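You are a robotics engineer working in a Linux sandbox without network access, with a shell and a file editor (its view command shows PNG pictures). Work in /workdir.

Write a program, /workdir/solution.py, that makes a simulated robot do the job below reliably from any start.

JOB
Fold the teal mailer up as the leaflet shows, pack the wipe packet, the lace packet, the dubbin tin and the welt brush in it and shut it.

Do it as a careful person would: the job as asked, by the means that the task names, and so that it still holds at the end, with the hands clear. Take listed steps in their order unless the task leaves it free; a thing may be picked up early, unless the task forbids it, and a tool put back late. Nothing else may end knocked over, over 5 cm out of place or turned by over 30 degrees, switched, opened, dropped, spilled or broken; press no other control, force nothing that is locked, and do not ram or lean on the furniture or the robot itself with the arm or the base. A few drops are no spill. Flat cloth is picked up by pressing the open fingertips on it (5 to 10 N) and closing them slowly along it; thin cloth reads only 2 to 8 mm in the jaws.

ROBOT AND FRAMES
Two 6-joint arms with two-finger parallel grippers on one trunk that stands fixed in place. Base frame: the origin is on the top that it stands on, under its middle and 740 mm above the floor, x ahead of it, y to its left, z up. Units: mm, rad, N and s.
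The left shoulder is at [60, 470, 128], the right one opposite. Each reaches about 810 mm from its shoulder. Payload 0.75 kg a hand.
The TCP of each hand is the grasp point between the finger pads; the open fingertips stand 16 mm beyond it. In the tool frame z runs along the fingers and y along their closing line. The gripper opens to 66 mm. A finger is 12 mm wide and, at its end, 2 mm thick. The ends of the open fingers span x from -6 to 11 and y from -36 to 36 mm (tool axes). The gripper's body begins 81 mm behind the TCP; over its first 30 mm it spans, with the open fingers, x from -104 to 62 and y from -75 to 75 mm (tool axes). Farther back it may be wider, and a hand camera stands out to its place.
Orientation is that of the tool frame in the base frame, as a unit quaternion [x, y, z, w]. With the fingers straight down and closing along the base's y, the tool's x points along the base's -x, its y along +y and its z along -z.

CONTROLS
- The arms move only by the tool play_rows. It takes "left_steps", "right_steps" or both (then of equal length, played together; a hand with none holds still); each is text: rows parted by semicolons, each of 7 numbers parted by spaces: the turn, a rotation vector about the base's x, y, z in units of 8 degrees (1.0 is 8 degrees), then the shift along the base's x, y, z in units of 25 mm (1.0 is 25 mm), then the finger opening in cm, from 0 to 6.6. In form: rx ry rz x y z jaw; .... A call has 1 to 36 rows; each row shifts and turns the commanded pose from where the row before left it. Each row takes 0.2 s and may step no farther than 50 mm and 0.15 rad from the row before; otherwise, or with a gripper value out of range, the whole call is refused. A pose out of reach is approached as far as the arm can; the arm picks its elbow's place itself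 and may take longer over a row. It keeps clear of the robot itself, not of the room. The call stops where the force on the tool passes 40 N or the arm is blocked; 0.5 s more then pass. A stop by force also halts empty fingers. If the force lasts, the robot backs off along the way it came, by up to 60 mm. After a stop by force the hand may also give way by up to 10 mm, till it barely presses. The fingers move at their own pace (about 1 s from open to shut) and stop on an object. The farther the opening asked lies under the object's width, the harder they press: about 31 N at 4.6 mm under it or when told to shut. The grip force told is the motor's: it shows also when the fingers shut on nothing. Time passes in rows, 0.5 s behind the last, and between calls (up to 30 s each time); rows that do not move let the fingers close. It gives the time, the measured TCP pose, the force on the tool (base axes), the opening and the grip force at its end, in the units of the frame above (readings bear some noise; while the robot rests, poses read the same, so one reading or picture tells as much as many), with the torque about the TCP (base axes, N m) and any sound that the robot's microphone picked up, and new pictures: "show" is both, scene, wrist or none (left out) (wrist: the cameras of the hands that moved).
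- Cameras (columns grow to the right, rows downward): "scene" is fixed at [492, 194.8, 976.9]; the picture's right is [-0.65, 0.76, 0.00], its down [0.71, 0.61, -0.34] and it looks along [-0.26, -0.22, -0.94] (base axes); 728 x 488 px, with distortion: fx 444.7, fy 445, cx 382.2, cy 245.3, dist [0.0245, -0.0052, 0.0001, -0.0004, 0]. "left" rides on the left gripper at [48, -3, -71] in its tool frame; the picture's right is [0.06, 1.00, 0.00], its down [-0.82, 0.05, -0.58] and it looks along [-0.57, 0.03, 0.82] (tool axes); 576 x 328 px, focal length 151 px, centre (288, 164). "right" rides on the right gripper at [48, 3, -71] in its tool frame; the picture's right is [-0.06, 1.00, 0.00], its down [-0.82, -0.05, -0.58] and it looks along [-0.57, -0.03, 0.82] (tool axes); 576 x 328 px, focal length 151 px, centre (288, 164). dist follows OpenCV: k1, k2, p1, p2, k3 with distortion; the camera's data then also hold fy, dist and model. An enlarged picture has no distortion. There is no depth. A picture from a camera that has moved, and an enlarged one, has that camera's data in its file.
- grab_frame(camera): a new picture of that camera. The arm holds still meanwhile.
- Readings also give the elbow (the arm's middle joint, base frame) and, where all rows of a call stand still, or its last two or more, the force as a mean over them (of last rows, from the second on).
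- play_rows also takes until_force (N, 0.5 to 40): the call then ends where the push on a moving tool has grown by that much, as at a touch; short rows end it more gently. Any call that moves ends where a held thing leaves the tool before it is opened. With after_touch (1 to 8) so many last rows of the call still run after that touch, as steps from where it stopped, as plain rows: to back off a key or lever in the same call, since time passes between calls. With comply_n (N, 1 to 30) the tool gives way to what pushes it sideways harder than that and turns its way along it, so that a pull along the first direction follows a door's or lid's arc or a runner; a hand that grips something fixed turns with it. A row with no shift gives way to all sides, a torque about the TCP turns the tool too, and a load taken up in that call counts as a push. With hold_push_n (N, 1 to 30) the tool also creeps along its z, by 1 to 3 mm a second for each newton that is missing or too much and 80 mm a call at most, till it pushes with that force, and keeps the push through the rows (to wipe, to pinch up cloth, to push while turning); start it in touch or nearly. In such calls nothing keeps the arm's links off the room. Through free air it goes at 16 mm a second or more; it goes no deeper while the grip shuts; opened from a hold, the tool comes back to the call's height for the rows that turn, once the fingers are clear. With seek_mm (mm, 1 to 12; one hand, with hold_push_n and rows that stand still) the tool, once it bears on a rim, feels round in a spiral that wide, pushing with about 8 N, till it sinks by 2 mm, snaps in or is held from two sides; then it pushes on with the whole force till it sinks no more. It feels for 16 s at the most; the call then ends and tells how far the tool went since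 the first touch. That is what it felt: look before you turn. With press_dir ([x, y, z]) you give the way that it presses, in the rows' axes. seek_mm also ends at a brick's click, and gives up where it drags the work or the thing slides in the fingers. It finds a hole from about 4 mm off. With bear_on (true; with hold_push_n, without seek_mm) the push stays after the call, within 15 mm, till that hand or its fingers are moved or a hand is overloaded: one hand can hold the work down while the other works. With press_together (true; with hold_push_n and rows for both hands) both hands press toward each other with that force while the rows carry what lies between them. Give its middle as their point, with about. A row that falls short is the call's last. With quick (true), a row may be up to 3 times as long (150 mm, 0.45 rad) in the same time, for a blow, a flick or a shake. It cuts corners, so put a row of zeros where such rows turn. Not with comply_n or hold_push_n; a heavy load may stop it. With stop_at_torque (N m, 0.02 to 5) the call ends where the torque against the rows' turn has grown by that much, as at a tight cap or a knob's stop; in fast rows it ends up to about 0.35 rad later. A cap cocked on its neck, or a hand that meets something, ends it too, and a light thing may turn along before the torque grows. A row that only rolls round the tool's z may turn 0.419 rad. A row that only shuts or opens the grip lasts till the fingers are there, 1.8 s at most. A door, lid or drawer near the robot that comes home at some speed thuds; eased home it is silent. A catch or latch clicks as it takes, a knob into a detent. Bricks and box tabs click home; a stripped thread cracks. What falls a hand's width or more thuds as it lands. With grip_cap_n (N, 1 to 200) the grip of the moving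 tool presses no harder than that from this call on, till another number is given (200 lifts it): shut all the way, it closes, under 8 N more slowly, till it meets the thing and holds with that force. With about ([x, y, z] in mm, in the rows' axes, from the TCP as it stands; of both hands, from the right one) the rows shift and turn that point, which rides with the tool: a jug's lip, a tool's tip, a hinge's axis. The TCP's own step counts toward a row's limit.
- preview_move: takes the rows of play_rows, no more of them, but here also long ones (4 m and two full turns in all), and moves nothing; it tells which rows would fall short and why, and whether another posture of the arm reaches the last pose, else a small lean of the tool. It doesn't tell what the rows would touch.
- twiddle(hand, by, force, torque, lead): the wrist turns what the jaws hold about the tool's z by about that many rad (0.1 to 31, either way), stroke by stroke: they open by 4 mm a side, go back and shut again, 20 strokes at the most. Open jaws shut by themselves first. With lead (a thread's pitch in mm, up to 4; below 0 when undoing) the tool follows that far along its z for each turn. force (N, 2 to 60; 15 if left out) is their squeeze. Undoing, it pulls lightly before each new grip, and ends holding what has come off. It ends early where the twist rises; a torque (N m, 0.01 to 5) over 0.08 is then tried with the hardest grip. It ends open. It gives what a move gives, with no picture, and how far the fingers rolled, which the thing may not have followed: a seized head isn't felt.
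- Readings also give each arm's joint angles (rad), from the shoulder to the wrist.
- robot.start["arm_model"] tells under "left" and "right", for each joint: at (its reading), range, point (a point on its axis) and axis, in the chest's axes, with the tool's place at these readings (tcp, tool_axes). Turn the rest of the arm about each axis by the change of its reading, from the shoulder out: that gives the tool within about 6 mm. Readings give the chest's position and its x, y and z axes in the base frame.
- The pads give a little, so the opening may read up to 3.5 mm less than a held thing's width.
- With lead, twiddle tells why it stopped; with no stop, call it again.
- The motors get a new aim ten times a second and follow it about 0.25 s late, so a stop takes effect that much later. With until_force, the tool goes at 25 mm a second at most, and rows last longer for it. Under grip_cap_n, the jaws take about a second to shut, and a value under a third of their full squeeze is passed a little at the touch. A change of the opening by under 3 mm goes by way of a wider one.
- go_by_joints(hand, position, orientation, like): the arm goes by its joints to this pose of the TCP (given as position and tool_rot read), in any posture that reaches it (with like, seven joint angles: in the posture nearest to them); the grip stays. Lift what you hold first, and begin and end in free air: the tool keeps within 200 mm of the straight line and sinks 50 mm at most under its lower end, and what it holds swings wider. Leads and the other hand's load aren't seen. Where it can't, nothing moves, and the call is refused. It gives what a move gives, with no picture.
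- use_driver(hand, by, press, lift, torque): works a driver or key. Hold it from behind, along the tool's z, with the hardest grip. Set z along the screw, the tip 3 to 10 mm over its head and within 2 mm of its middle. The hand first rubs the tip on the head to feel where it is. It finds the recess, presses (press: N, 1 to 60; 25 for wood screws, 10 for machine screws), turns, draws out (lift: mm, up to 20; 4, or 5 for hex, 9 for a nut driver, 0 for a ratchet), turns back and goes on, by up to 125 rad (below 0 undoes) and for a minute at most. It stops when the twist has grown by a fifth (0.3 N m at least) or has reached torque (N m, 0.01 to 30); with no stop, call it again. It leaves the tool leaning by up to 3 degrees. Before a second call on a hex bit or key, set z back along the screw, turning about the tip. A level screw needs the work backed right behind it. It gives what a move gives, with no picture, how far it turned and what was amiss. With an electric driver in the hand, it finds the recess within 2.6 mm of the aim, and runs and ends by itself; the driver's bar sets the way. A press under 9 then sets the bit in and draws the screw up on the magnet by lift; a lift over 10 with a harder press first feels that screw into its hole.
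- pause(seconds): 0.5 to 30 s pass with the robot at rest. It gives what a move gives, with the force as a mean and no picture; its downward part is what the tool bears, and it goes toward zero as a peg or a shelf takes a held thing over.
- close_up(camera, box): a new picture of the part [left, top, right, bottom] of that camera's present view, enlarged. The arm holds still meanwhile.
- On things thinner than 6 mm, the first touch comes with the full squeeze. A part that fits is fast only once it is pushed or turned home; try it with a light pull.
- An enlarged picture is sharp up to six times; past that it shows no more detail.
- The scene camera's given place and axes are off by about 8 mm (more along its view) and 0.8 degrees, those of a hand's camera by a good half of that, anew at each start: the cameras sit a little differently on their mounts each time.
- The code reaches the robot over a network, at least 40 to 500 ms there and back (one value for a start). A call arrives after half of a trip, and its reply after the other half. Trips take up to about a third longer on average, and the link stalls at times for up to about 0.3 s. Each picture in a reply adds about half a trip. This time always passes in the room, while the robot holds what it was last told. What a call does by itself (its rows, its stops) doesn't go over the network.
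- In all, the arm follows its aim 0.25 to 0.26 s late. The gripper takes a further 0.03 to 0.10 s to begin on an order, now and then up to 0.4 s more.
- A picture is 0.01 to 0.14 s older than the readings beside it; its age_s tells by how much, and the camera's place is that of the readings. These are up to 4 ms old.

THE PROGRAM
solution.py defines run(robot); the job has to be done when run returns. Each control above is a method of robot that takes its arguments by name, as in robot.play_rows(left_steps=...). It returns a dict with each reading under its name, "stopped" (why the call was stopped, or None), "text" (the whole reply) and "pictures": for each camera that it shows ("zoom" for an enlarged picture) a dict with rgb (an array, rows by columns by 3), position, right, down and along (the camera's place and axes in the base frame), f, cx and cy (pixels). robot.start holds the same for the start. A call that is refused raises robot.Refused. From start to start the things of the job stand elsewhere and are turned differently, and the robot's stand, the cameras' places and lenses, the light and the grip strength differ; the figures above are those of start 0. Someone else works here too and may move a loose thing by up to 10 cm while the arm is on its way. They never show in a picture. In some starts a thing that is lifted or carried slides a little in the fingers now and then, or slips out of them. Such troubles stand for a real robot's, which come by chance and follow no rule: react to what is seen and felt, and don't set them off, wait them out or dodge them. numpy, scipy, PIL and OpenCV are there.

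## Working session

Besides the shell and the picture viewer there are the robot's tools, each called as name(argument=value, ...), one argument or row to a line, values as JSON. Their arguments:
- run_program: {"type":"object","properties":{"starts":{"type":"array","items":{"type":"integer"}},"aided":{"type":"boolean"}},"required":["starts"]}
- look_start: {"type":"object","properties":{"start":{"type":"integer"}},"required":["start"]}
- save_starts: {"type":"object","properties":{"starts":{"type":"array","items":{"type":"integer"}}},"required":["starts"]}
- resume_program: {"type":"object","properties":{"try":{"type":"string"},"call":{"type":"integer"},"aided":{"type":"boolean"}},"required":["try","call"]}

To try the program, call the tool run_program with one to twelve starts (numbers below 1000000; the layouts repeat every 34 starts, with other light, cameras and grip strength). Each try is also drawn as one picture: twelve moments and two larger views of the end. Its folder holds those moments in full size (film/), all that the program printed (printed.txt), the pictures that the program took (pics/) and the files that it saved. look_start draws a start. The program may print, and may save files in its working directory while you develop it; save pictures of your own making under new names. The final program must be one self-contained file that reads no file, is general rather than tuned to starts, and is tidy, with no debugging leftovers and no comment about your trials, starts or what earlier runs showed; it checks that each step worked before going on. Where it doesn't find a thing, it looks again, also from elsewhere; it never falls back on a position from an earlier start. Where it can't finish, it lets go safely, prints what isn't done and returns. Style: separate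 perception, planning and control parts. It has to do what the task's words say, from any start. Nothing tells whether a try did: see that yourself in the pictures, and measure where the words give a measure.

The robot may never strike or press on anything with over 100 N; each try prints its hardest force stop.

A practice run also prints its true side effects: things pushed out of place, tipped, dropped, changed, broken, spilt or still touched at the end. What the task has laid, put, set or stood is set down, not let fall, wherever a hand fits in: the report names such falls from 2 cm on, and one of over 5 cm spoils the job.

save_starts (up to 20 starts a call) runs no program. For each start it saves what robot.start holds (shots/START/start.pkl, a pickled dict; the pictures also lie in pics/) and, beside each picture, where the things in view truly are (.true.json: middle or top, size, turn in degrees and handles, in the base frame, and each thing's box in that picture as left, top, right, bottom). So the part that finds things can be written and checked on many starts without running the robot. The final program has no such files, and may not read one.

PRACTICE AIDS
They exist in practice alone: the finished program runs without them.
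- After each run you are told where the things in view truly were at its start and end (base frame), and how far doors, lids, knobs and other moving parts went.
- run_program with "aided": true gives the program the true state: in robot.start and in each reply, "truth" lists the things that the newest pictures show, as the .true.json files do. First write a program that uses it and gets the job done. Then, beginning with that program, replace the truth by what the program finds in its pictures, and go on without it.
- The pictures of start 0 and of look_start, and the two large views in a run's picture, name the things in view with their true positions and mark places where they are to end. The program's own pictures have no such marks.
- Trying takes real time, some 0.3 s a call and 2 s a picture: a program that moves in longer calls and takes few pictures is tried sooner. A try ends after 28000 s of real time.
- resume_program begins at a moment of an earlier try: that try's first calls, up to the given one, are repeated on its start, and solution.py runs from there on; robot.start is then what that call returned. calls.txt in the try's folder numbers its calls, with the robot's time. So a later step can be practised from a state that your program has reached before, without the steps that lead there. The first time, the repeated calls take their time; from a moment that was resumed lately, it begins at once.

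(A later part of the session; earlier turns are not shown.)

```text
truly, parts that move: teal mailer left front ear turns from 90 (shut) to 0 (open) degrees: -0 at the start, -77 to 130.5 on the way, 89.5 at the end; teal mailer left outer wall turns from 90 (shut) to 0 (open) degrees: -0 at the start, -0 to 90.1 on the way, 89.5 at the end; teal mailer left wall top turns from 90 (shut) to 0 (open) degrees: 0 at the start, 0 to 88.6 on the way, 88.3 at the end; teal mailer left inner wall turns from 90 (shut) to 0 (open) degrees: 0 at the start, 0 to 111.1 on the way, 91 at the end; teal mailer right outer wall turns from 90 (shut) to 0 (open) degrees: -0 at the start, -0 to 90.4 on the way, 89.5 at the end; teal mailer right wall top turns from 90 (shut) to 0 (open) degrees: 0 at the start, 0 to 96.6 on the way, 88.4 at the end; teal mailer right inner wall turns from 90 (shut) to 0 (open) degrees: 0 at the start, 0 to 109.1 on the way, 90.9 at the end; teal mailer right front ear turns from 90 (shut) to 0 (open) degrees: -0 at the start, -77 to 140.9 on the way, 89.5 at the end

start 5: the program ran to its end; ended at 1005 s after 684 calls; force stops 0; side effects: none; picture: runs/071_start5/film.png
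truly, at the start (base frame, mm): teal mailer middle [345.0, 65.0, 2.0], turned 100.0 degrees; wipe packet middle [84.0, 317.0, 9.0], turned 178.0 degrees; teal mailer inside top [341.0, 64.0, 3.0], turned 100.0 degrees; lace packet middle [383.0, 352.0, 9.0], turned -73.0 degrees; dubbin tin middle [230.0, -284.0, 9.0], turned 53.0 degrees; welt brush middle [54.0, -146.0, 10.0], turned 136.0 degrees; teal mailer left outer wall middle [367.0, -63.0, 2.0], turned to -0.0 degrees (shut 90.0, open 0.0); teal mailer left wall top middle [373.0, -96.0, 2.0], turned to 0.0 degrees (shut 90.0, open 0.0); teal mailer left back ear middle [279.0, -70.0, 2.0], turned to 0.0 degrees (shut 90.0, open 0.0); teal mailer left front ear middle [452.0, -40.0, 2.0], turned to -0.0 degrees (shut 90.0, open 0.0); teal mailer left inner wall middle [379.0, -129.0, 2.0], turned to 0.0 degrees (shut 90.0, open 0.0); teal mailer back wall middle [256.0, 49.0, 2.0], turned to -0.0 degrees (shut 90.0, open 0.0); teal mailer front wall middle [432.0, 80.0, 2.0], turned to 0.0 degrees (shut 90.0, open 0.0); teal mailer left lid wing middle [188.0, -74.0, 2.0], turned to 0.0 degrees (shut 90.0, open 0.0); teal mailer lid middle [170.0, 34.0, 2.0], turned to -0.0 degrees (shut 90.0, open 0.0); teal mailer right outer wall middle [322.0, 192.0, 2.0], turned to -0.0 degrees (shut 90.0, open 0.0)
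truly, at the end (base frame, mm): teal mailer middle [163.0, 3.0, 2.0], turned 88.0 degrees; wipe packet middle [155.0, -28.0, 12.0], turned 178.0 degrees; lace packet middle [159.0, 33.0, 12.0], turned -2.0 degrees; dubbin tin middle [159.0, -29.0, 29.0], turned 37.0 degrees; welt brush middle [157.0, 31.0, 30.0], turned 180.0 degrees; teal mailer right lid wing middle [150.0, 92.0, 100.0], turned to 85.2 degrees (shut 90.0, open 0.0); teal mailer left lid wing middle [144.0, -86.0, 100.0], turned to 85.2 degrees (shut 90.0, open 0.0); teal mailer right wall top middle [165.0, 98.0, 63.0], turned to 86.9 degrees (shut 90.0, open 0.0); teal mailer left wall top middle [160.0, -93.0, 63.0], turned to 86.9 degrees (shut 90.0, open 0.0); teal mailer right front ear middle [201.0, 97.0, 33.0], turned to 89.5 degrees (shut 90.0, open 0.0); teal mailer right outer wall middle [165.0, 101.0, 32.0], turned to 89.5 degrees (shut 90.0, open 0.0); teal mailer left front ear middle [196.0, -93.0, 33.0], turned to 89.5 degrees (shut 90.0, open 0.0); teal mailer right inner wall middle [165.0, 94.0, 33.0], turned to 92.4 degrees (shut 90.0, open 0.0); teal mailer left outer wall middle [160.0, -96.0, 32.0], turned to 89.5 degrees (shut 90.0, open 0.0); teal mailer right back ear middle [129.0, 99.0, 33.0], turned to 89.5 degrees (shut 90.0, open 0.0); teal mailer left inner wall middle [160.0, -89.0, 33.0], turned to 92.4 degrees (shut 90.0, open 0.0)
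truly, parts that move: teal mailer left outer wall turns from 90 (shut) to 0 (open) degrees: -0 at the start, -0.1 to 90 on the way, 89.5 at the end; teal mailer left wall top turns from 90 (shut) to 0 (open) degrees: 0 at the start, 0 to 87 on the way, 86.9 at the end; teal mailer left back ear turns from 90 (shut) to 0 (open) degrees: 0 at the start, 0 to 93.2 on the way, 89.5 at the end; teal mailer left front ear turns from 90 (shut) to 0 (open) degrees: -0 at the start, -74.1 to 133.3 on the way, 89.5 at the end; teal mailer left inner wall turns from 90 (shut) to 0 (open) degrees: 0 at the start, 0 to 110.8 on the way, 92.4 at the end; teal mailer back wall turns from 90 (shut) to 0 (open) degrees: -0 at the start, -0.3 to 89.8 on the way, 84 at the end; teal mailer front wall turns from 90 (shut) to 0 (open) degrees: 0 at the start, 0 to 160.5 on the way, 84.1 at the end; teal mailer left lid wing turns from 90 (shut) to 0 (open) degrees: 0 at the start, -0.4 to 94.3 on the way, 85.2 at the end

start 6: the program ran to its end; ended at 1032 s after 680 calls; force stops 0; side effects: none; picture: runs/071_start6/film.png
truly, at the start (base frame, mm): teal mailer middle [288.0, -25.0, 2.0], turned 63.0 degrees; wipe packet middle [99.0, 292.0, 9.0], turned -105.0 degrees; teal mailer inside top [285.0, -23.0, 3.0], turned 63.0 degrees; lace packet middle [228.0, 354.0, 9.0], turned 157.0 degrees; dubbin tin middle [73.0, -241.0, 9.0], turned 135.0 degrees; welt brush middle [225.0, -353.0, 10.0], turned 163.0 degrees; teal mailer right outer wall middle [347.0, 90.0, 2.0], turned to -0.0 degrees (shut 90.0, open 0.0); teal mailer right wall top middle [363.0, 120.0, 2.0], turned to 0.0 degrees (shut 90.0, open 0.0); teal mailer right inner wall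 middle [378.0, 150.0, 2.0], turned to 0.0 degrees (shut 90.0, open 0.0); teal mailer right back ear middle [265.0, 123.0, 2.0], turned to 0.0 degrees (shut 90.0, open 0.0); teal mailer right front ear middle [422.0, 43.0, 2.0], turned to -0.0 degrees (shut 90.0, open 0.0); teal mailer back wall middle [209.0, 16.0, 2.0], turned to -0.0 degrees (shut 90.0, open 0.0); teal mailer right lid wing middle [180.0, 154.0, 2.0], turned to 0.0 degrees (shut 90.0, open 0.0); teal mailer left front ear middle [312.0, -173.0, 2.0], turned to -0.0 degrees (shut 90.0, open 0.0); teal mailer front wall middle [368.0, -66.0, 2.0], turned to 0.0 degrees (shut 90.0, open 0.0); teal mailer left outer wall middle [229.0, -140.0, 2.0], turned to -0.0 degrees (shut 90.0, open 0.0)
truly, at the end (base frame, mm): teal mailer middle [168.0, -7.0, 2.0], turned 84.0 degrees; lace packet middle [164.0, 23.0, 12.0], turned 174.0 degrees; teal mailer left wall top middle [158.0, -102.0, 63.0], turned to 88.5 degrees (shut 90.0, open 0.0); teal mailer right wall top middle [177.0, 88.0, 63.0], turned to 89.0 degrees (shut 90.0, open 0.0); teal mailer left front ear middle [193.0, -105.0, 33.0], turned to 89.5 degrees (shut 90.0, open 0.0); teal mailer left outer wall middle [157.0, -105.0, 32.0], turned to 89.5 degrees (shut 90.0, open 0.0); teal mailer left inner wall middle [158.0, -98.0, 33.0], turned to 90.9 degrees (shut 90.0, open 0.0); teal mailer left lid wing middle [151.0, -93.0, 38.0], turned to 89.0 degrees (shut 90.0, open 0.0); teal mailer right outer wall middle [178.0, 91.0, 32.0], turned to 89.5 degrees (shut 90.0, open 0.0); teal mailer left back ear middle [122.0, -98.0, 33.0], turned to 89.5 degrees (shut 90.0, open 0.0); teal mailer right front ear middle [213.0, 84.0, 33.0],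 turned to 89.5 degrees (shut 90.0, open 0.0); teal mailer right lid wing middle [169.0, 81.0, 38.0], turned to 89.0 degrees (shut 90.0, open 0.0); teal mailer right inner wall middle [177.0, 84.0, 33.0], turned to 90.3 degrees (shut 90.0, open 0.0); teal mailer right back ear middle [142.0, 91.0, 33.0], turned to 89.5 degrees (shut 90.0, open 0.0); teal mailer lid middle [160.0, -6.0, 61.0], turned to 97.3 degrees (shut 90.0, open 0.0); teal mailer tuck flap middle [220.0, -13.0, 32.0], turned to 81.3 degrees (shut 90.0, open 0.0)
truly, parts that move: teal mailer right outer wall turns from 90 (shut) to 0 (open) degrees: -0 at the start, -0 to 90.3 on the way, 89.5 at the end; teal mailer right wall top turns from 90 (shut) to 0 (open) degrees: 0 at the start, 0 to 98.1 on the way, 89 at the end; teal mailer right inner wall turns from 90 (shut) to 0 (open) degrees: 0 at the start, 0 to 100.3 on the way, 90.3 at the end; teal mailer right back ear turns from 90 (shut) to 0 (open) degrees: 0 at the start, 0 to 89.9 on the way, 89.5 at the end; teal mailer right front ear turns from 90 (shut) to 0 (open) degrees: -0 at the start, -77.7 to 131.3 on the way, 89.5 at the end; teal mailer back wall turns from 90 (shut) to 0 (open) degrees: -0 at the start, -0.3 to 89.8 on the way, 84.3 at the end; teal mailer right lid wing turns from 90 (shut) to 0 (open) degrees: 0 at the start, 0 to 95 on the way, 89 at the end; teal mailer left front ear turns from 90 (shut) to 0 (open) degrees: -0 at the start, -77.7 to 134 on the way, 89.5 at the end

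start 7: the program ran to its end; ended at 1043 s after 716 calls; force stops 0; side effects: kit tin was dropped, not set down; kit brush was dropped, not set down; dubbin tin was let fall 6 cm into its place; welt brush was let fall 5 cm into its place; picture: runs/071_start7/film.png
truly, at the start (base frame, mm): teal mailer middle [268.0, 94.0, 2.0], turned 85.0 degrees; wipe packet middle [164.0, 317.0, 9.0], turned -22.0 degrees; teal mailer inside top [264.0, 95.0, 3.0], turned 85.0 degrees; lace packet middle [-9.0, 354.0, 9.0], turned 179.0 degrees; dubbin tin middle [207.0, -215.0, 9.0], turned 144.0 degrees; welt brush middle [366.0, -156.0, 10.0], turned -60.0 degrees; teal mailer left outer wall middle [256.0, -34.0, 2.0], turned to -0.0 degrees (shut 90.0, open 0.0); teal mailer left wall top middle [253.0, -68.0, 2.0], turned to 0.0 degrees (shut 90.0, open 0.0); teal mailer left front ear middle [344.0, -35.0, 2.0], turned to -0.0 degrees (shut 90.0, open 0.0); teal mailer left inner wall middle [250.0, -101.0, 2.0], turned to 0.0 degrees (shut 90.0, open 0.0); teal mailer left back ear middle [169.0, -18.0, 2.0], turned to 0.0 degrees (shut 90.0, open 0.0); teal mailer front wall middle [357.0, 86.0, 2.0], turned to 0.0 degrees (shut 90.0, open 0.0); teal mailer right inner wall middle [287.0, 289.0, 2.0], turned to 0.0 degrees (shut 90.0, open 0.0); teal mailer right wall top middle [284.0, 256.0, 2.0], turned to 0.0 degrees (shut 90.0, open 0.0); teal mailer right front ear middle [368.0, 206.0, 2.0], turned to -0.0 degrees (shut 90.0, open 0.0); teal mailer back wall middle [179.0, 103.0, 2.0], turned to -0.0 degrees (shut 90.0, open 0.0)
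truly, at the end (base frame, mm): teal mailer middle [172.0, -1.0, 2.0], turned 82.0 degrees; teal mailer left wall top middle [160.0, -96.0, 63.0], turned to 86.6 degrees (shut 90.0, open 0.0); teal mailer right wall top middle [185.0, 93.0, 63.0], turned to 87.1 degrees (shut 90.0, open 0.0); teal mailer left front ear middle [195.0, -100.0, 33.0], turned to 89.5 degrees (shut 90.0, open 0.0); teal mailer left outer wall middle [159.0, -99.0, 32.0], turned to 89.5 degrees (shut 90.0, open 0.0); teal mailer right outer wall middle [186.0, 96.0, 32.0], turned to 89.5 degrees (shut 90.0, open 0.0); teal mailer left lid wing middle [154.0, -87.0, 40.0], turned to 88.9 degrees (shut 90.0, open 0.0); teal mailer right lid wing middle [177.0, 86.0, 40.0], turned to 88.9 degrees (shut 90.0, open 0.0); teal mailer left inner wall middle [160.0, -92.0, 33.0], turned to 92.7 degrees (shut 90.0, open 0.0); teal mailer right back ear middle [150.0, 98.0, 33.0], turned to 89.5 degrees (shut 90.0, open 0.0); teal mailer right inner wall middle [185.0, 89.0, 33.0], turned to 92.2 degrees (shut 90.0, open 0.0); teal mailer right front ear middle [221.0, 88.0, 33.0], turned to 89.5 degrees (shut 90.0, open 0.0); teal mailer left back ear middle [124.0, -91.0, 33.0], turned to 89.5 degrees (shut 90.0, open 0.0); teal mailer lid middle [165.0, 0.0, 63.0], turned to 95.5 degrees (shut 90.0, open 0.0); teal mailer tuck flap middle [225.0, -8.0, 36.0], turned to 82.6 degrees (shut 90.0, open 0.0); teal mailer front wall middle [234.0, -10.0, 32.0], turned to 84.1 degrees (shut 90.0, open 0.0)
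truly, parts that move: teal mailer left outer wall turns from 90 (shut) to 0 (open) degrees: -0 at the start, -0.1 to 90 on the way, 89.5 at the end; teal mailer left wall top turns from 90 (shut) to 0 (open) degrees: 0 at the start, 0 to 87.5 on the way, 86.6 at the end; teal mailer left front ear turns from 90 (shut) to 0 (open) degrees: -0 at the start, -75.4 to 140.7 on the way, 89.5 at the end; teal mailer left inner wall turns from 90 (shut) to 0 (open) degrees: 0 at the start, 0 to 110.4 on the way, 92.7 at the end; teal mailer left back ear turns from 90 (shut) to 0 (open) degrees: 0 at the start, 0 to 92.9 on the way, 89.5 at the end; teal mailer front wall turns from 90 (shut) to 0 (open) degrees: 0 at the start, 0 to 160.7 on the way, 84.1 at the end; teal mailer right inner wall turns from 90 (shut) to 0 (open) degrees: 0 at the start, 0 to 110.8 on the way, 92.2 at the end; teal mailer right wall top turns from 90 (shut) to 0 (open) degrees: 0 at the start, 0 to 87.4 on the way, 87.1 at the end

start 9: the program ran to its end; ended at 1098 s after 654 calls; force stops 0; side effects: none; picture: runs/071_start9/film.png
truly, at the start (base frame, mm): teal mailer middle [285.0, 4.0, 2.0], turned 115.0 degrees; wipe packet middle [121.0, 281.0, 9.0], turned 31.0 degrees; teal mailer inside top [281.0, 2.0, 3.0], turned 115.0 degrees; lace packet middle [339.0, 236.0, 9.0], turned -153.0 degrees; dubbin tin middle [327.0, -329.0, 9.0], turned 90.0 degrees; welt brush middle [144.0, -274.0, 10.0], turned -58.0 degrees; teal mailer left inner wall middle [368.0, -174.0, 2.0], turned to 0.0 degrees (shut 90.0, open 0.0); teal mailer left wall top middle [354.0, -144.0, 2.0], turned to 0.0 degrees (shut 90.0, open 0.0); teal mailer left outer wall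 middle [339.0, -113.0, 2.0], turned to -0.0 degrees (shut 90.0, open 0.0); teal mailer left back ear middle [256.0, -143.0, 2.0], turned to 0.0 degrees (shut 90.0, open 0.0); teal mailer left front ear middle [416.0, -68.0, 2.0], turned to -0.0 degrees (shut 90.0, open 0.0); teal mailer right front ear middle [313.0, 151.0, 2.0], turned to -0.0 degrees (shut 90.0, open 0.0); teal mailer front wall middle [365.0, 42.0, 2.0], turned to 0.0 degrees (shut 90.0, open 0.0); teal mailer right outer wall middle [230.0, 120.0, 2.0], turned to -0.0 degrees (shut 90.0, open 0.0); teal mailer right wall top middle [215.0, 151.0, 2.0], turned to 0.0 degrees (shut 90.0, open 0.0); teal mailer left lid wing middle [170.0, -171.0, 2.0], turned to 0.0 degrees (shut 90.0, open 0.0)
truly, at the end (base frame, mm): teal mailer middle [171.0, 5.0, 2.0], turned 87.0 degrees; wipe packet middle [166.0, -25.0, 12.0], turned 177.0 degrees; lace packet middle [167.0, 37.0, 12.0], turned 177.0 degrees; dubbin tin middle [167.0, -23.0, 29.0], turned 86.0 degrees; teal mailer right wall top middle [176.0, 101.0, 63.0], turned to 88.1 degrees (shut 90.0, open 0.0); teal mailer left wall top middle [166.0, -90.0, 63.0], turned to 87.8 degrees (shut 90.0, open 0.0); teal mailer left front ear middle [201.0, -91.0, 33.0], turned to 89.5 degrees (shut 90.0, open 0.0); teal mailer right outer wall middle [176.0, 104.0, 32.0], turned to 89.5 degrees (shut 90.0, open 0.0); teal mailer left outer wall middle [166.0, -93.0, 32.0], turned to 89.5 degrees (shut 90.0, open 0.0); teal mailer right front ear middle [211.0, 99.0, 33.0], turned to 89.5 degrees (shut 90.0, open 0.0); teal mailer right inner wall middle [176.0, 97.0, 33.0], turned to 91.2 degrees (shut 90.0, open 0.0); teal mailer left inner wall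 middle [166.0, -86.0, 33.0], turned to 91.6 degrees (shut 90.0, open 0.0); teal mailer right back ear middle [140.0, 102.0, 33.0], turned to 89.5 degrees (shut 90.0, open 0.0); teal mailer left lid wing middle [158.0, -81.0, 37.0], turned to 89.0 degrees (shut 90.0, open 0.0); teal mailer left back ear middle [130.0, -88.0, 33.0], turned to 89.5 degrees (shut 90.0, open 0.0); teal mailer lid middle [163.0, 6.0, 60.0], turned to 98.1 degrees (shut 90.0, open 0.0)
truly, parts that move: teal mailer left inner wall turns from 90 (shut) to 0 (open) degrees: 0 at the start, 0 to 111.1 on the way, 91.6 at the end; teal mailer left wall top turns from 90 (shut) to 0 (open) degrees: 0 at the start, 0 to 89.4 on the way, 87.8 at the end; teal mailer left outer wall turns from 90 (shut) to 0 (open) degrees: -0 at the start, -0 to 90.3 on the way, 89.5 at the end; teal mailer left back ear turns from 90 (shut) to 0 (open) degrees: 0 at the start, 0 to 92.9 on the way, 89.5 at the end; teal mailer left front ear turns from 90 (shut) to 0 (open) degrees: -0 at the start, -77.5 to 144.5 on the way, 89.5 at the end; teal mailer right front ear turns from 90 (shut) to 0 (open) degrees: -0 at the start, -77.5 to 133.9 on the way, 89.5 at the end; teal mailer front wall turns from 90 (shut) to 0 (open) degrees: 0 at the start, 0 to 161.1 on the way, 85.3 at the end; teal mailer right outer wall turns from 90 (shut) to 0 (open) degrees: -0 at the start, -0 to 90.3 on the way, 89.5 at the end

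start 10: the program ran to its end; ended at 1152 s after 616 calls; force stops 1, the hardest at 47 N; side effects: none; picture: runs/071_start10/film.png
truly, at the start (base frame, mm): teal mailer middle [252.0, 74.0, 2.0], turned 118.0 degrees; wipe packet middle [199.0, 359.0, 9.0], turned -167.0 degrees; teal mailer inside top [249.0, 72.0, 3.0], turned 118.0 degrees; lace packet middle [312.0, 311.0, 9.0], turned 114.0 degrees; dubbin tin middle [325.0, -313.0, 9.0], turned -153.0 degrees; welt brush middle [164.0, -341.0, 10.0], turned 177.0 degrees; teal mailer left wall top middle [329.0, -70.0, 2.0], turned to 0.0 degrees (shut 90.0, open 0.0); teal mailer left inner wall middle [345.0, -99.0, 2.0], turned to 0.0 degrees (shut 90.0, open 0.0); teal mailer left outer wall middle [313.0, -40.0, 2.0], turned to -0.0 degrees (shut 90.0, open 0.0); teal mailer left front ear middle [387.0, 9.0, 2.0], turned to -0.0 degrees (shut 90.0, open 0.0); teal mailer left back ear middle [232.0, -75.0, 2.0], turned to 0.0 degrees (shut 90.0, open 0.0); teal mailer front wall middle [331.0, 116.0, 2.0], turned to 0.0 degrees (shut 90.0, open 0.0); teal mailer back wall middle [173.0, 31.0, 2.0], turned to -0.0 degrees (shut 90.0, open 0.0); teal mailer left lid wing middle [147.0, -107.0, 2.0], turned to 0.0 degrees (shut 90.0, open 0.0); teal mailer right front ear middle [272.0, 222.0, 2.0], turned to -0.0 degrees (shut 90.0, open 0.0); teal mailer right outer wall middle [191.0, 187.0, 2.0], turned to -0.0 degrees (shut 90.0, open 0.0)
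truly, at the end (base frame, mm): teal mailer middle [177.0, 4.0, 2.0], turned 80.0 degrees; wipe packet middle [168.0, -29.0, 12.0], turned 170.0 degrees; teal mailer right wall top middle [193.0, 98.0, 63.0], turned to 88.6 degrees (shut 90.0, open 0.0); teal mailer left wall top middle [161.0, -90.0, 63.0], turned to 88.2 degrees (shut 90.0, open 0.0); teal mailer right outer wall middle [193.0, 101.0, 32.0], turned to 89.5 degrees (shut 90.0, open 0.0); teal mailer left front ear middle [195.0, -96.0, 33.0], turned to 89.5 degrees (shut 90.0, open 0.0); teal mailer right back ear middle [157.0, 103.0, 33.0], turned to 89.5 degrees (shut 90.0, open 0.0); teal mailer right lid wing middle [185.0, 91.0, 40.0], turned to 88.9 degrees (shut 90.0, open 0.0); teal mailer right inner wall middle [192.0, 94.0, 33.0], turned to 90.8 degrees (shut 90.0, open 0.0); teal mailer left outer wall middle [160.0, -94.0, 32.0], turned to 89.5 degrees (shut 90.0, open 0.0); teal mailer right front ear middle [227.0, 92.0, 33.0], turned to 89.5 degrees (shut 90.0, open 0.0); teal mailer left lid wing middle [155.0, -81.0, 40.0], turned to 88.9 degrees (shut 90.0, open 0.0); teal mailer left inner wall middle [161.0, -86.0, 33.0], turned to 91.1 degrees (shut 90.0, open 0.0); teal mailer left back ear middle [125.0, -84.0, 33.0], turned to 89.5 degrees (shut 90.0, open 0.0); teal mailer lid middle [169.0, 5.0, 62.0], turned to 95.8 degrees (shut 90.0, open 0.0); teal mailer tuck flap middle [229.0, -5.0, 35.0], turned to 82.6 degrees (shut 90.0, open 0.0)
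truly, parts that move: teal mailer left wall top turns from 90 (shut) to 0 (open) degrees: 0 at the start, 0 to 88.6 on the way, 88.2 at the end; teal mailer left inner wall turns from 90 (shut) to 0 (open) degrees: 0 at the start, 0 to 110.6 on the way, 91.1 at the end; teal mailer left outer wall turns from 90 (shut) to 0 (open) degrees: -0 at the start, -0 to 90 on the way, 89.5 at the end; teal mailer left front ear turns from 90 (shut) to 0 (open) degrees: -0 at the start, -78.3 to 131.8 on the way, 89.5 at the end; teal mailer left back ear turns from 90 (shut) to 0 (open) degrees: 0 at the start, 0 to 93 on the way, 89.5 at the end; teal mailer front wall turns from 90 (shut) to 0 (open) degrees: 0 at the start, 0 to 161.3 on the way, 85.6 at the end; teal mailer back wall turns from 90 (shut) to 0 (open) degrees: -0 at the start, -0.3 to 92.1 on the way, 84.2 at the end; teal mailer left lid wing turns from 90 (shut) to 0 (open) degrees: 0 at the start, 0 to 94.5 on the way, 88.9 at the end

start 12: the program ran to its end; ended at 956 s after 609 calls; force stops 0; side effects: none; picture: runs/071_start12/film.png
truly, at the start (base frame, mm): teal mailer middle [253.0, -50.0, 2.0], turned 64.0 degrees; wipe packet middle [199.0, 360.0, 9.0], turned -97.0 degrees; teal mailer inside top [250.0, -48.0, 3.0], turned 64.0 degrees; lace packet middle [78.0, 279.0, 9.0], turned 0.0 degrees; dubbin tin middle [356.0, -284.0, 9.0], turned -79.0 degrees; welt brush middle [214.0, -352.0, 10.0], turned -110.0 degrees; teal mailer right inner wall middle [339.0, 126.0, 2.0], turned to 0.0 degrees (shut 90.0, open 0.0); teal mailer right wall top middle [325.0, 97.0, 2.0], turned to 0.0 degrees (shut 90.0, open 0.0); teal mailer right outer wall middle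 [310.0, 66.0, 2.0], turned to -0.0 degrees (shut 90.0, open 0.0); teal mailer right back ear middle [227.0, 98.0, 2.0], turned to 0.0 degrees (shut 90.0, open 0.0); teal mailer left front ear middle [279.0, -197.0, 2.0], turned to -0.0 degrees (shut 90.0, open 0.0); teal mailer front wall middle [333.0, -89.0, 2.0], turned to 0.0 degrees (shut 90.0, open 0.0); teal mailer right front ear middle [386.0, 20.0, 2.0], turned to -0.0 degrees (shut 90.0, open 0.0); teal mailer left outer wall middle [196.0, -166.0, 2.0], turned to -0.0 degrees (shut 90.0, open 0.0); teal mailer left wall top middle [182.0, -196.0, 2.0], turned to 0.0 degrees (shut 90.0, open 0.0); teal mailer right lid wing middle [141.0, 127.0, 2.0], turned to 0.0 degrees (shut 90.0, open 0.0)
truly, at the end (base frame, mm): teal mailer middle [169.0, -2.0, 2.0], turned 86.0 degrees; lace packet middle [169.0, 25.0, 12.0], turned -4.0 degrees; teal mailer left wall top middle [162.0, -97.0, 63.0], turned to 88.9 degrees (shut 90.0, open 0.0); teal mailer right wall top middle [176.0, 93.0, 63.0], turned to 89.3 degrees (shut 90.0, open 0.0); teal mailer left front ear middle [198.0, -100.0, 33.0], turned to 89.5 degrees (shut 90.0, open 0.0); teal mailer left outer wall middle [162.0, -101.0, 32.0], turned to 89.5 degrees (shut 90.0, open 0.0); teal mailer right outer wall middle [177.0, 96.0, 32.0], turned to 89.5 degrees (shut 90.0, open 0.0); teal mailer left lid wing middle [156.0, -89.0, 40.0], turned to 88.9 degrees (shut 90.0, open 0.0); teal mailer left inner wall middle [163.0, -93.0, 33.0], turned to 90.5 degrees (shut 90.0, open 0.0); teal mailer right front ear middle [212.0, 90.0, 33.0], turned to 89.5 degrees (shut 90.0, open 0.0); teal mailer right lid wing middle [169.0, 85.0, 40.0], turned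 to 88.9 degrees (shut 90.0, open 0.0); teal mailer right inner wall middle [176.0, 89.0, 33.0], turned to 90.0 degrees (shut 90.0, open 0.0); teal mailer right back ear middle [141.0, 95.0, 33.0], turned to 89.5 degrees (shut 90.0, open 0.0); teal mailer left back ear middle [127.0, -95.0, 33.0], turned to 89.5 degrees (shut 90.0, open 0.0); teal mailer lid middle [162.0, -2.0, 63.0], turned to 95.2 degrees (shut 90.0, open 0.0); teal mailer tuck flap middle [222.0, -6.0, 36.0], turned to 82.9 degrees (shut 90.0, open 0.0)
truly, parts that move: teal mailer right inner wall turns from 90 (shut) to 0 (open) degrees: 0 at the start, 0 to 101.6 on the way, 90 at the end; teal mailer right wall top turns from 90 (shut) to 0 (open) degrees: 0 at the start, 0 to 95.3 on the way, 89.3 at the end; teal mailer right outer wall turns from 90 (shut) to 0 (open) degrees: -0 at the start, -0.1 to 90.4 on the way, 89.5 at the end; teal mailer right back ear turns from 90 (shut) to 0 (open) degrees: 0 at the start, 0 to 90 on the way, 89.5 at the end; teal mailer left front ear turns from 90 (shut) to 0 (open) degrees: -0 at the start, -76.9 to 141.9 on the way, 89.5 at the end; teal mailer front wall turns from 90 (shut) to 0 (open) degrees: 0 at the start, 0 to 161 on the way, 84.4 at the end; teal mailer right front ear turns from 90 (shut) to 0 (open) degrees: -0 at the start, -76.9 to 130 on the way, 89.5 at the end; teal mailer left outer wall turns from 90 (shut) to 0 (open) degrees: -0 at the start, -0 to 90 on the way, 89.5 at the end

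start 14: the program ran to its end; ended at 1009 s after 636 calls; force stops 0; side effects: none; picture: runs/071_start14/film.png
truly, at the start (base frame, mm): teal mailer middle [167.0, -25.0, 2.0], turned 100.0 degrees; wipe packet middle [68.0, 279.0, 9.0], turned -85.0 degrees; teal mailer inside top [163.0, -25.0, 3.0], turned 100.0 degrees; lace packet middle [161.0, 282.0, 9.0], turned -25.0 degrees; dubbin tin middle [303.0, -335.0, 9.0], turned -136.0 degrees; welt brush middle [51.0, -294.0, 10.0], turned -40.0 degrees; teal mailer right front ear middle [234.0, 110.0, 2.0], turned to -0.0 degrees (shut 90.0, open 0.0); teal mailer left front ear middle [275.0, -129.0, 2.0], turned to -0.0 degrees (shut 90.0, open 0.0); teal mailer left inner wall middle [201.0, -218.0, 2.0], turned to 0.0 degrees (shut 90.0, open 0.0); teal mailer left wall top middle [195.0, -185.0, 2.0], turned to 0.0 degrees (shut 90.0, open 0.0); teal mailer front wall middle [255.0, -10.0, 2.0], turned to 0.0 degrees (shut 90.0, open 0.0); teal mailer left outer wall middle [189.0, -152.0, 2.0], turned to -0.0 degrees (shut 90.0, open 0.0); teal mailer right outer wall middle [145.0, 102.0, 2.0], turned to -0.0 degrees (shut 90.0, open 0.0); teal mailer right wall top middle [140.0, 136.0, 2.0], turned to 0.0 degrees (shut 90.0, open 0.0); teal mailer right inner wall middle [134.0, 169.0, 2.0], turned to 0.0 degrees (shut 90.0, open 0.0); teal mailer left back ear middle [101.0, -159.0, 2.0], turned to 0.0 degrees (shut 90.0, open 0.0)
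truly, at the end (base frame, mm): teal mailer middle [176.0, 0.0, 2.0], turned 87.0 degrees; teal mailer right wall top middle [180.0, 95.0, 63.0], turned to 89.2 degrees (shut 90.0, open 0.0); teal mailer left wall top middle [171.0, -95.0, 63.0], turned to 88.7 degrees (shut 90.0, open 0.0); teal mailer left front ear middle [206.0, -97.0, 33.0], turned to 89.5 degrees (shut 90.0, open 0.0); teal mailer left outer wall middle [171.0, -98.0, 32.0], turned to 89.5 degrees (shut 90.0, open 0.0); teal mailer right outer wall middle [180.0, 99.0, 32.0], turned to 89.5 degrees (shut 90.0, open 0.0); teal mailer right front ear middle [216.0, 93.0, 33.0], turned to 89.5 degrees (shut 90.0, open 0.0); teal mailer right lid wing middle [173.0, 88.0, 40.0], turned to 88.9 degrees (shut 90.0, open 0.0); teal mailer left lid wing middle [165.0, -87.0, 40.0], turned to 88.9 degrees (shut 90.0, open 0.0); teal mailer left inner wall middle [171.0, -91.0, 33.0], turned to 90.7 degrees (shut 90.0, open 0.0); teal mailer right inner wall middle [180.0, 91.0, 33.0], turned to 90.1 degrees (shut 90.0, open 0.0); teal mailer right back ear middle [144.0, 97.0, 33.0], turned to 89.5 degrees (shut 90.0, open 0.0); teal mailer left back ear middle [135.0, -93.0, 33.0], turned to 89.5 degrees (shut 90.0, open 0.0); teal mailer lid middle [168.0, 0.0, 62.0], turned to 95.8 degrees (shut 90.0, open 0.0); teal mailer tuck flap middle [229.0, -2.0, 35.0], turned to 82.6 degrees (shut 90.0, open 0.0); teal mailer front wall middle [237.0, -3.0, 32.0], turned to 85.0 degrees (shut 90.0, open 0.0)
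truly, parts that move: teal mailer right front ear turns from 90 (shut) to 0 (open) degrees: -0 at the start, -76.2 to 142.7 on the way, 89.5 at the end; teal mailer left front ear turns from 90 (shut) to 0 (open) degrees: -0 at the start, -76.2 to 141.9 on the way, 89.5 at the end; teal mailer left inner wall turns from 90 (shut) to 0 (open) degrees: 0 at the start, 0 to 110.9 on the way, 90.7 at the end; teal mailer left wall top turns from 90 (shut) to 0 (open) degrees: 0 at the start, 0 to 89 on the way, 88.7 at the end; teal mailer front wall turns from 90 (shut) to 0 (open) degrees: 0 at the start, 0 to 160.8 on the way, 85 at the end; teal mailer left outer wall turns from 90 (shut) to 0 (open) degrees: -0 at the start, -0 to 90 on the way, 89.5 at the end; teal mailer right outer wall turns from 90 (shut) to 0 (open) degrees: -0 at the start, -0 to 90.3 on the way, 89.5 at the end; teal mailer right wall top turns from 90 (shut) to 0 (open) degrees: 0 at the start, 0 to 95.2 on the way, 89.2 at the end

start 15: the program ran to its end; ended at 986 s after 627 calls; force stops 0; side effects: none; picture: runs/071_start15/film.png
truly, at the start (base frame, mm): teal mailer middle [186.0, 12.0, 2.0], turned 86.0 degrees; wipe packet middle [232.0, 324.0, 9.0], turned -26.0 degrees; teal mailer inside top [182.0, 12.0, 3.0], turned 86.0 degrees; lace packet middle [113.0, 310.0, 9.0], turned 83.0 degrees; dubbin tin middle [231.0, -420.0, 9.0], turned -51.0 degrees; welt brush middle [21.0, -265.0, 10.0], turned -33.0 degrees; teal mailer left front ear middle [265.0, -116.0, 2.0], turned to -0.0 degrees (shut 90.0, open 0.0); teal mailer right front ear middle [282.0, 126.0, 2.0], turned to -0.0 degrees (shut 90.0, open 0.0); teal mailer left outer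 wall middle [176.0, -117.0, 2.0], turned to -0.0 degrees (shut 90.0, open 0.0); teal mailer left wall top middle [174.0, -151.0, 2.0], turned to 0.0 degrees (shut 90.0, open 0.0); teal mailer left inner wall middle [172.0, -184.0, 2.0], turned to 0.0 degrees (shut 90.0, open 0.0); teal mailer front wall middle [275.0, 5.0, 2.0], turned to 0.0 degrees (shut 90.0, open 0.0); teal mailer right inner wall middle [200.0, 207.0, 2.0], turned to 0.0 degrees (shut 90.0, open 0.0); teal mailer right wall top middle [197.0, 174.0, 2.0], turned to 0.0 degrees (shut 90.0, open 0.0); teal mailer right outer wall middle [195.0, 140.0, 2.0], turned to -0.0 degrees (shut 90.0, open 0.0); teal mailer left back ear middle [89.0, -103.0, 2.0], turned to 0.0 degrees (shut 90.0, open 0.0)
truly, at the end (base frame, mm): teal mailer middle [169.0, 1.0, 2.0], turned 87.0 degrees; teal mailer left wall top middle [163.0, -94.0, 63.0], turned to 87.9 degrees (shut 90.0, open 0.0); teal mailer right wall top middle [174.0, 96.0, 63.0], turned to 87.9 degrees (shut 90.0, open 0.0); teal mailer left front ear middle [199.0, -96.0, 33.0], turned to 89.5 degrees (shut 90.0, open 0.0); teal mailer left outer wall middle [163.0, -97.0, 32.0], turned to 89.5 degrees (shut 90.0, open 0.0); teal mailer right outer wall middle [174.0, 100.0, 32.0], turned to 89.5 degrees (shut 90.0, open 0.0); teal mailer right front ear middle [210.0, 94.0, 33.0], turned to 89.5 degrees (shut 90.0, open 0.0); teal mailer left lid wing middle [157.0, -86.0, 40.0], turned to 88.9 degrees (shut 90.0, open 0.0); teal mailer right lid wing middle [167.0, 89.0, 40.0], turned to 88.9 degrees (shut 90.0, open 0.0); teal mailer left inner wall middle [163.0, -90.0, 33.0], turned to 91.4 degrees (shut 90.0, open 0.0); teal mailer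 right inner wall middle [174.0, 93.0, 33.0], turned to 91.4 degrees (shut 90.0, open 0.0); teal mailer right back ear middle [138.0, 98.0, 33.0], turned to 89.5 degrees (shut 90.0, open 0.0); teal mailer left back ear middle [127.0, -92.0, 33.0], turned to 89.5 degrees (shut 90.0, open 0.0); teal mailer lid middle [161.0, 2.0, 62.0], turned to 95.9 degrees (shut 90.0, open 0.0); teal mailer tuck flap middle [221.0, -2.0, 35.0], turned to 82.3 degrees (shut 90.0, open 0.0); teal mailer front wall middle [231.0, -2.0, 32.0], turned to 84.2 degrees (shut 90.0, open 0.0)
truly, parts that move: teal mailer left front ear turns from 90 (shut) to 0 (open) degrees: -0 at the start, -73.6 to 141 on the way, 89.5 at the end; teal mailer right front ear turns from 90 (shut) to 0 (open) degrees: -0 at the start, -73.6 to 142.4 on the way, 89.5 at the end; teal mailer left outer wall turns from 90 (shut) to 0 (open) degrees: -0 at the start, -0 to 90 on the way, 89.5 at the end; teal mailer left wall top turns from 90 (shut) to 0 (open) degrees: 0 at the start, 0 to 88.2 on the way, 87.9 at the end; teal mailer left inner wall turns from 90 (shut) to 0 (open) degrees: 0 at the start, 0 to 110.8 on the way, 91.4 at the end; teal mailer front wall turns from 90 (shut) to 0 (open) degrees: 0 at the start, 0 to 160.4 on the way, 84.2 at the end; teal mailer right inner wall turns from 90 (shut) to 0 (open) degrees: 0 at the start, 0 to 109.2 on the way, 91.4 at the end; teal mailer right wall top turns from 90 (shut) to 0 (open) degrees: 0 at the start, 0 to 88.4 on the way, 87.9 at the end

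start 17: the program ran to its end; ended at 1084 s after 683 calls; force stops 0; side effects: none; picture: runs/071_start17/film.png
truly, at the start (base frame, mm): teal mailer middle [236.0, 59.0, 2.0], turned 102.0 degrees; wipe packet middle [43.0, 274.0, 9.0], turned 119.0 degrees; teal mailer inside top [233.0, 58.0, 3.0], turned 102.0 degrees; lace packet middle [353.0, 397.0, 9.0], turned -63.0 degrees; dubbin tin middle [162.0, -173.0, 9.0], turned -124.0 degrees; welt brush middle [122.0, -273.0, 10.0], turned -153.0 degrees; teal mailer left outer wall middle [264.0, -67.0, 2.0], turned to -0.0 degrees (shut 90.0, open 0.0); teal mailer left front ear middle [348.0, -41.0, 2.0], turned to -0.0 degrees (shut 90.0, open 0.0); teal mailer left wall top middle [271.0, -100.0, 2.0], turned to 0.0 degrees (shut 90.0, open 0.0); teal mailer front wall middle [324.0, 78.0, 2.0], turned to 0.0 degrees (shut 90.0, open 0.0); teal mailer left inner wall middle [278.0, -132.0, 2.0], turned to 0.0 degrees (shut 90.0, open 0.0); teal mailer left back ear middle [176.0, -78.0, 2.0], turned to 0.0 degrees (shut 90.0, open 0.0); teal mailer back wall middle [149.0, 40.0, 2.0], turned to -0.0 degrees (shut 90.0, open 0.0); teal mailer right front ear middle [297.0, 196.0, 2.0], turned to -0.0 degrees (shut 90.0, open 0.0); teal mailer left lid wing middle [85.0, -85.0, 2.0], turned to 0.0 degrees (shut 90.0, open 0.0); teal mailer right outer wall middle [209.0, 185.0, 2.0], turned to -0.0 degrees (shut 90.0, open 0.0)
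truly, at the end (base frame, mm): teal mailer middle [180.0, 6.0, 2.0], turned 84.0 degrees; lace packet middle [178.0, 35.0, 12.0], turned -6.0 degrees; teal mailer right wall top middle [190.0, 101.0, 63.0], turned to 88.3 degrees (shut 90.0, open 0.0); teal mailer left wall top middle [171.0, -89.0, 63.0], turned to 87.9 degrees (shut 90.0, open 0.0); teal mailer left front ear middle [206.0, -92.0, 33.0], turned to 89.5 degrees (shut 90.0, open 0.0); teal mailer right outer wall middle [190.0, 104.0, 32.0], turned to 89.5 degrees (shut 90.0, open 0.0); teal mailer right lid wing middle [183.0, 93.0, 41.0], turned to 88.9 degrees (shut 90.0, open 0.0); teal mailer left outer wall middle [171.0, -92.0, 32.0], turned to 89.5 degrees (shut 90.0, open 0.0); teal mailer right back ear middle [154.0, 104.0, 33.0], turned to 89.5 degrees (shut 90.0, open 0.0); teal mailer left lid wing middle [165.0, -81.0, 41.0], turned to 88.9 degrees (shut 90.0, open 0.0); teal mailer right inner wall middle [189.0, 97.0, 33.0], turned to 91.0 degrees (shut 90.0, open 0.0); teal mailer right front ear middle [225.0, 97.0, 33.0], turned to 89.5 degrees (shut 90.0, open 0.0); teal mailer left inner wall middle [171.0, -85.0, 33.0], turned to 91.4 degrees (shut 90.0, open 0.0); teal mailer left back ear middle [135.0, -85.0, 33.0], turned to 89.5 degrees (shut 90.0, open 0.0); teal mailer lid middle [173.0, 7.0, 64.0], turned to 94.5 degrees (shut 90.0, open 0.0); teal mailer tuck flap middle [233.0, 1.0, 38.0], turned to 83.6 degrees (shut 90.0, open 0.0)
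truly, parts that move: teal mailer left outer wall turns from 90 (shut) to 0 (open) degrees: -0 at the start, -0 to 90 on the way, 89.5 at the end; teal mailer left front ear turns from 90 (shut) to 0 (open) degrees: -0 at the start, -77.2 to 131.2 on the way, 89.5 at the end; teal mailer left wall top turns from 90 (shut) to 0 (open) degrees: 0 at the start, 0 to 89 on the way, 87.9 at the end; teal mailer front wall turns from 90 (shut) to 0 (open) degrees: 0 at the start, 0 to 161.1 on the way, 85.1 at the end; teal mailer left inner wall turns from 90 (shut) to 0 (open) degrees: 0 at the start, 0 to 110.9 on the way, 91.4 at the end; teal mailer left back ear turns from 90 (shut) to 0 (open) degrees: 0 at the start, 0 to 93.1 on the way, 89.5 at the end; teal mailer back wall turns from 90 (shut) to 0 (open) degrees: -0 at the start, -0.3 to 90.3 on the way, 84.2 at the end; teal mailer right front ear turns from 90 (shut) to 0 (open) degrees: -0 at the start, -77.2 to 133.4 on the way, 89.5 at the end
```

```bash
cd /workdir; for d in runs/071_*; do echo == $d $(grep later $d/log.txt | tail -2); grep -vE "^ |^STEP|^END|^DONE" $d/log.txt | cut -c1-150; done; tools/sl 071 5 17 | cut -c1-200 | tail -12; tools/sl 071 5 18 | cut -c1-200 | head -20
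```

```text
== runs/071_start1 later back=84.2 lid=96.7 tuck=81.7 later back=84.2 lid=96.7 tuck=81.7
== runs/071_start10 later back=84.2 lid=95.8 tuck=82.6 later back=84.2 lid=95.8 tuck=82.6
pack the wipe packet: stopped in row 1 (left hand): the force on the tool passed its limit at 47 N (the readings are from after the stop); the command
== runs/071_start12 later back=84.3 lid=95.2 tuck=82.9 later back=84.3 lid=95.2 tuck=82.9
== runs/071_start14 later back=84.3 lid=95.8 tuck=82.6 later back=84.3 lid=95.8 tuck=82.6
== runs/071_start15 later back=84.2 lid=95.9 tuck=82.3 later back=84.2 lid=95.9 tuck=82.3
== runs/071_start17 later back=84.2 lid=94.5 tuck=83.6 later back=84.2 lid=94.5 tuck=83.6
make room: the lace packet is not in sight
== runs/071_start3 later back=84.3 lid=94.5 tuck=83.5 later back=84.3 lid=94.5 tuck=83.5
pack the wipe packet: TEST DROP
pack the dubbin tin: stopped in row 11 (right hand): the held thing left the tool; the commanded pose is now the measured one
pack the dubbin tin: the dubbin tin does not lie where it was put
== runs/071_start4 later back=84.2 lid=95.9 tuck=82.4 later back=84.2 lid=95.9 tuck=82.4
== runs/071_start5 later back=84.0 lid=37.6 tuck=54.6 later back=84.0 lid=37.6 tuck=54.6
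shut the lid: the fingers missed a wing
shut the lid: the fingers missed a wing
shut the lid: the fingers missed a wing
GAVE UP at 18 shut the lid
== runs/071_start6 later back=84.3 lid=97.3 tuck=81.3 later back=84.3 lid=97.3 tuck=81.3
pack the lace packet: stopped in row 14 (left hand): the held thing left the tool; the commanded pose is now the measured one
== runs/071_start7 later back=84.1 lid=95.5 tuck=82.6 later back=84.1 lid=95.5 tuck=82.6
pack the dubbin tin: TEST DROP
pack the welt brush: TEST DROP
fold the tuck flap: the tuck flap sprang back
== runs/071_start9 later back=84.2 lid=98.1 tuck=80.6 later back=84.2 lid=98.1 tuck=80.6
STEP 17 fold the wings in #585 t809
 LOOK43 #588 (173 -0 -0) err(1.3 -1.2 0.9) agree 0.70 lid=1/1 tuck=54/55 top+=64/76 wing+=-0/0 wing-=-0/1
 fold_wings:1892 #593 l(-73 121 138) e(0 -0 -1) F(0 -0 2) w40 r(-73 -120 141) e(-0 0 3) F(0 1 -1) w40 | (172 1 2) -1 
 fold_wings:1893 #594 l(-73 120 137) e(-0 -1 -1) F(-0 0 5) w2 r(-73 -121 141) e(0 -0 3) F(1 -0 0) w2 | (172 1 2) 0 
 fold_wings:1897 #595 l(-21 110 127) e(2 -1 -2) F(-3 2 1) w2 r(-25 -111 130) e(-1 -1 0) F(-2 -0 6) w2 | (171 -1 4) -2 2 inner+=92 inner-=92 top+=87 top-=87 wing+=42 wing-=45
 fold_wings:1898 #596 l(-14 86 124) e(2 1 -4) F(-3 1 1) w2 r(-17 -85 127) e(-0 -0 -2) F(-2 -1 3) w2 | (171 -1 5) -2 3 lid=26 wing+=91 wing-=94
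 fold_wings:1899 #597 l(8 85 94) e(-0 -0 -5) F(-4 1 -1) w2 r(8 -86 95) e(0 -1 -4) F(-3 -1 3) w2 | (169 -1 2) -1  wing-=93
 fold_wings:1900 #598 l(9 87 95) e(0 -1 -4) F(5 -4 -2) w14 r(6 -89 95) e(-2 -1 -4) F(3 4 -2) w14 | (168 -1 2) -1  wing+=88 wing-=88
 fold_wings:1901 #599 l(48 140 161) e(1 -1 -3) F(3 -2 -1) w14 r(46 -142 160) e(-2 -1 -4) F(3 3 0) w14 tuck=55
 LOOK44 #606 (170 -1 -1) err(1.8 -0.5 0.2) agree 0.68 lid=50/26 tuck=55/55 top+=64/87 inner+=99/92 wing+=89/88 top-=81/87 inner-=99/92 wing-=88/88
STEP 18 shut the lid #606 t843
 LOOK45 #612 (169 -2 -1) err(1.5 -0.6 0.2) agree 0.78 lid=49/50 tuck=56/55 top+=64/87 inner+=99/92 top-=81/87 inner-=99/92
 LOOK46 #618 (169 -2 -1) err(1.4 -0.6 0.2) agree 0.78 lid=49/50 tuck=56/55 top+=64/87 inner+=99/92 wing+=49/88 top-=81/87 inner-=99/92 wing-=55/88
 fold_wings:1892 #623 l(7 107 101) e(1 -2 1) F(-1 1 -2) w39 r(8 -107 99) e(0 -0 1) F(2 3 -2) w40 | (167 1 2) -2  lid=50 wing+=91
 fold_wings:1893 #624 l(7 106 102) e(1 -3 2) F(-0 -0 -3) w0 r(8 -107 100) e(1 -1 1) F(0 1 -2) w0 | (167 0 2) -2  wing+=86
shut the lid: the fingers missed a wing
 release:1523 #625 l(7 106 103) e(1 -3 3) F(0 -1 -2) w14
 release:1523 #629 r(8 -107 101) e(0 -0 2) F(0 1 -2) w14 lid=43
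 LOOK47 #638 (168 -1 -1) err(1.0 -0.6 0.9) agree 0.74 lid=42/43 tuck=55/55 top+=64/87 inner+=99/92 wing+=49/86 top-=81/87 inner-=99/92 wing-=55/87
 LOOK48 #644 (168 -1 -1) err(1.0 -0.9 0.9) agree 0.77 lid=42/43 tuck=56/55 top+=64/87 inner+=99/92 wing+=48/86 top-=81/87 inner-=99/92 wing-=88/87
 fold_wings:1892 #649 l(-0 110 110) e(-0 1 1) F(2 -3 -3) w40 r(7 -88 104) e(0 0 -0) F(1 0 -2) w39 | (166 -1 2) -1 
 fold_wings:1893 #650 l(-0 111 109) e(-1 1 0) F(2 -3 -1) w0 r(7 -88 104) e(0 1 0) F(0 1 0) w2
shut the lid: the fingers missed a wing
 release:1523 #651 l(-1 111 109) e(-1 1 -0) F(3 -3 -1) w14
 release:1523 #654 r(8 -87 106) e(1 1 2) F(1 1 -2) w16 | (166 0 2) -1 
 LOOK49 #663 (168 -1 -1) err(1.9 -0.7 0.4) agree 0.75 lid=41/42 tuck=55/55 top+=64/87 inner+=99/92 wing+=48/86 top-=81/87 inner-=99/92
 LOOK50 #669 (168 -1 -1) err(1.8 -0.8 0.4) agree 0.72 lid=41/42 tuck=55/55 top+=64/87 inner+=99/92 wing+=47/86 top-=81/87 inner-=99/92 wing-=56/86
 fold_wings:1892 #673 l(-1 110 111) e(-0 0 0) F(-3 3 -0) w40 r(1 -106 109) e(-0 0 0) F(-0 -0 -2) w40 | (164 3 2) -2  wing+=88 wing-=90
 fold_wings:1893 #674 l(-1 110 111) e(0 -0 1) F(-2 0 -1) w0 r(0 -105 110) e(-1 1 1) F(-1 1 -3) w0 | (163 3 2) -2  wing+=85 wing-=85
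shut the lid: the fingers missed a wing
```

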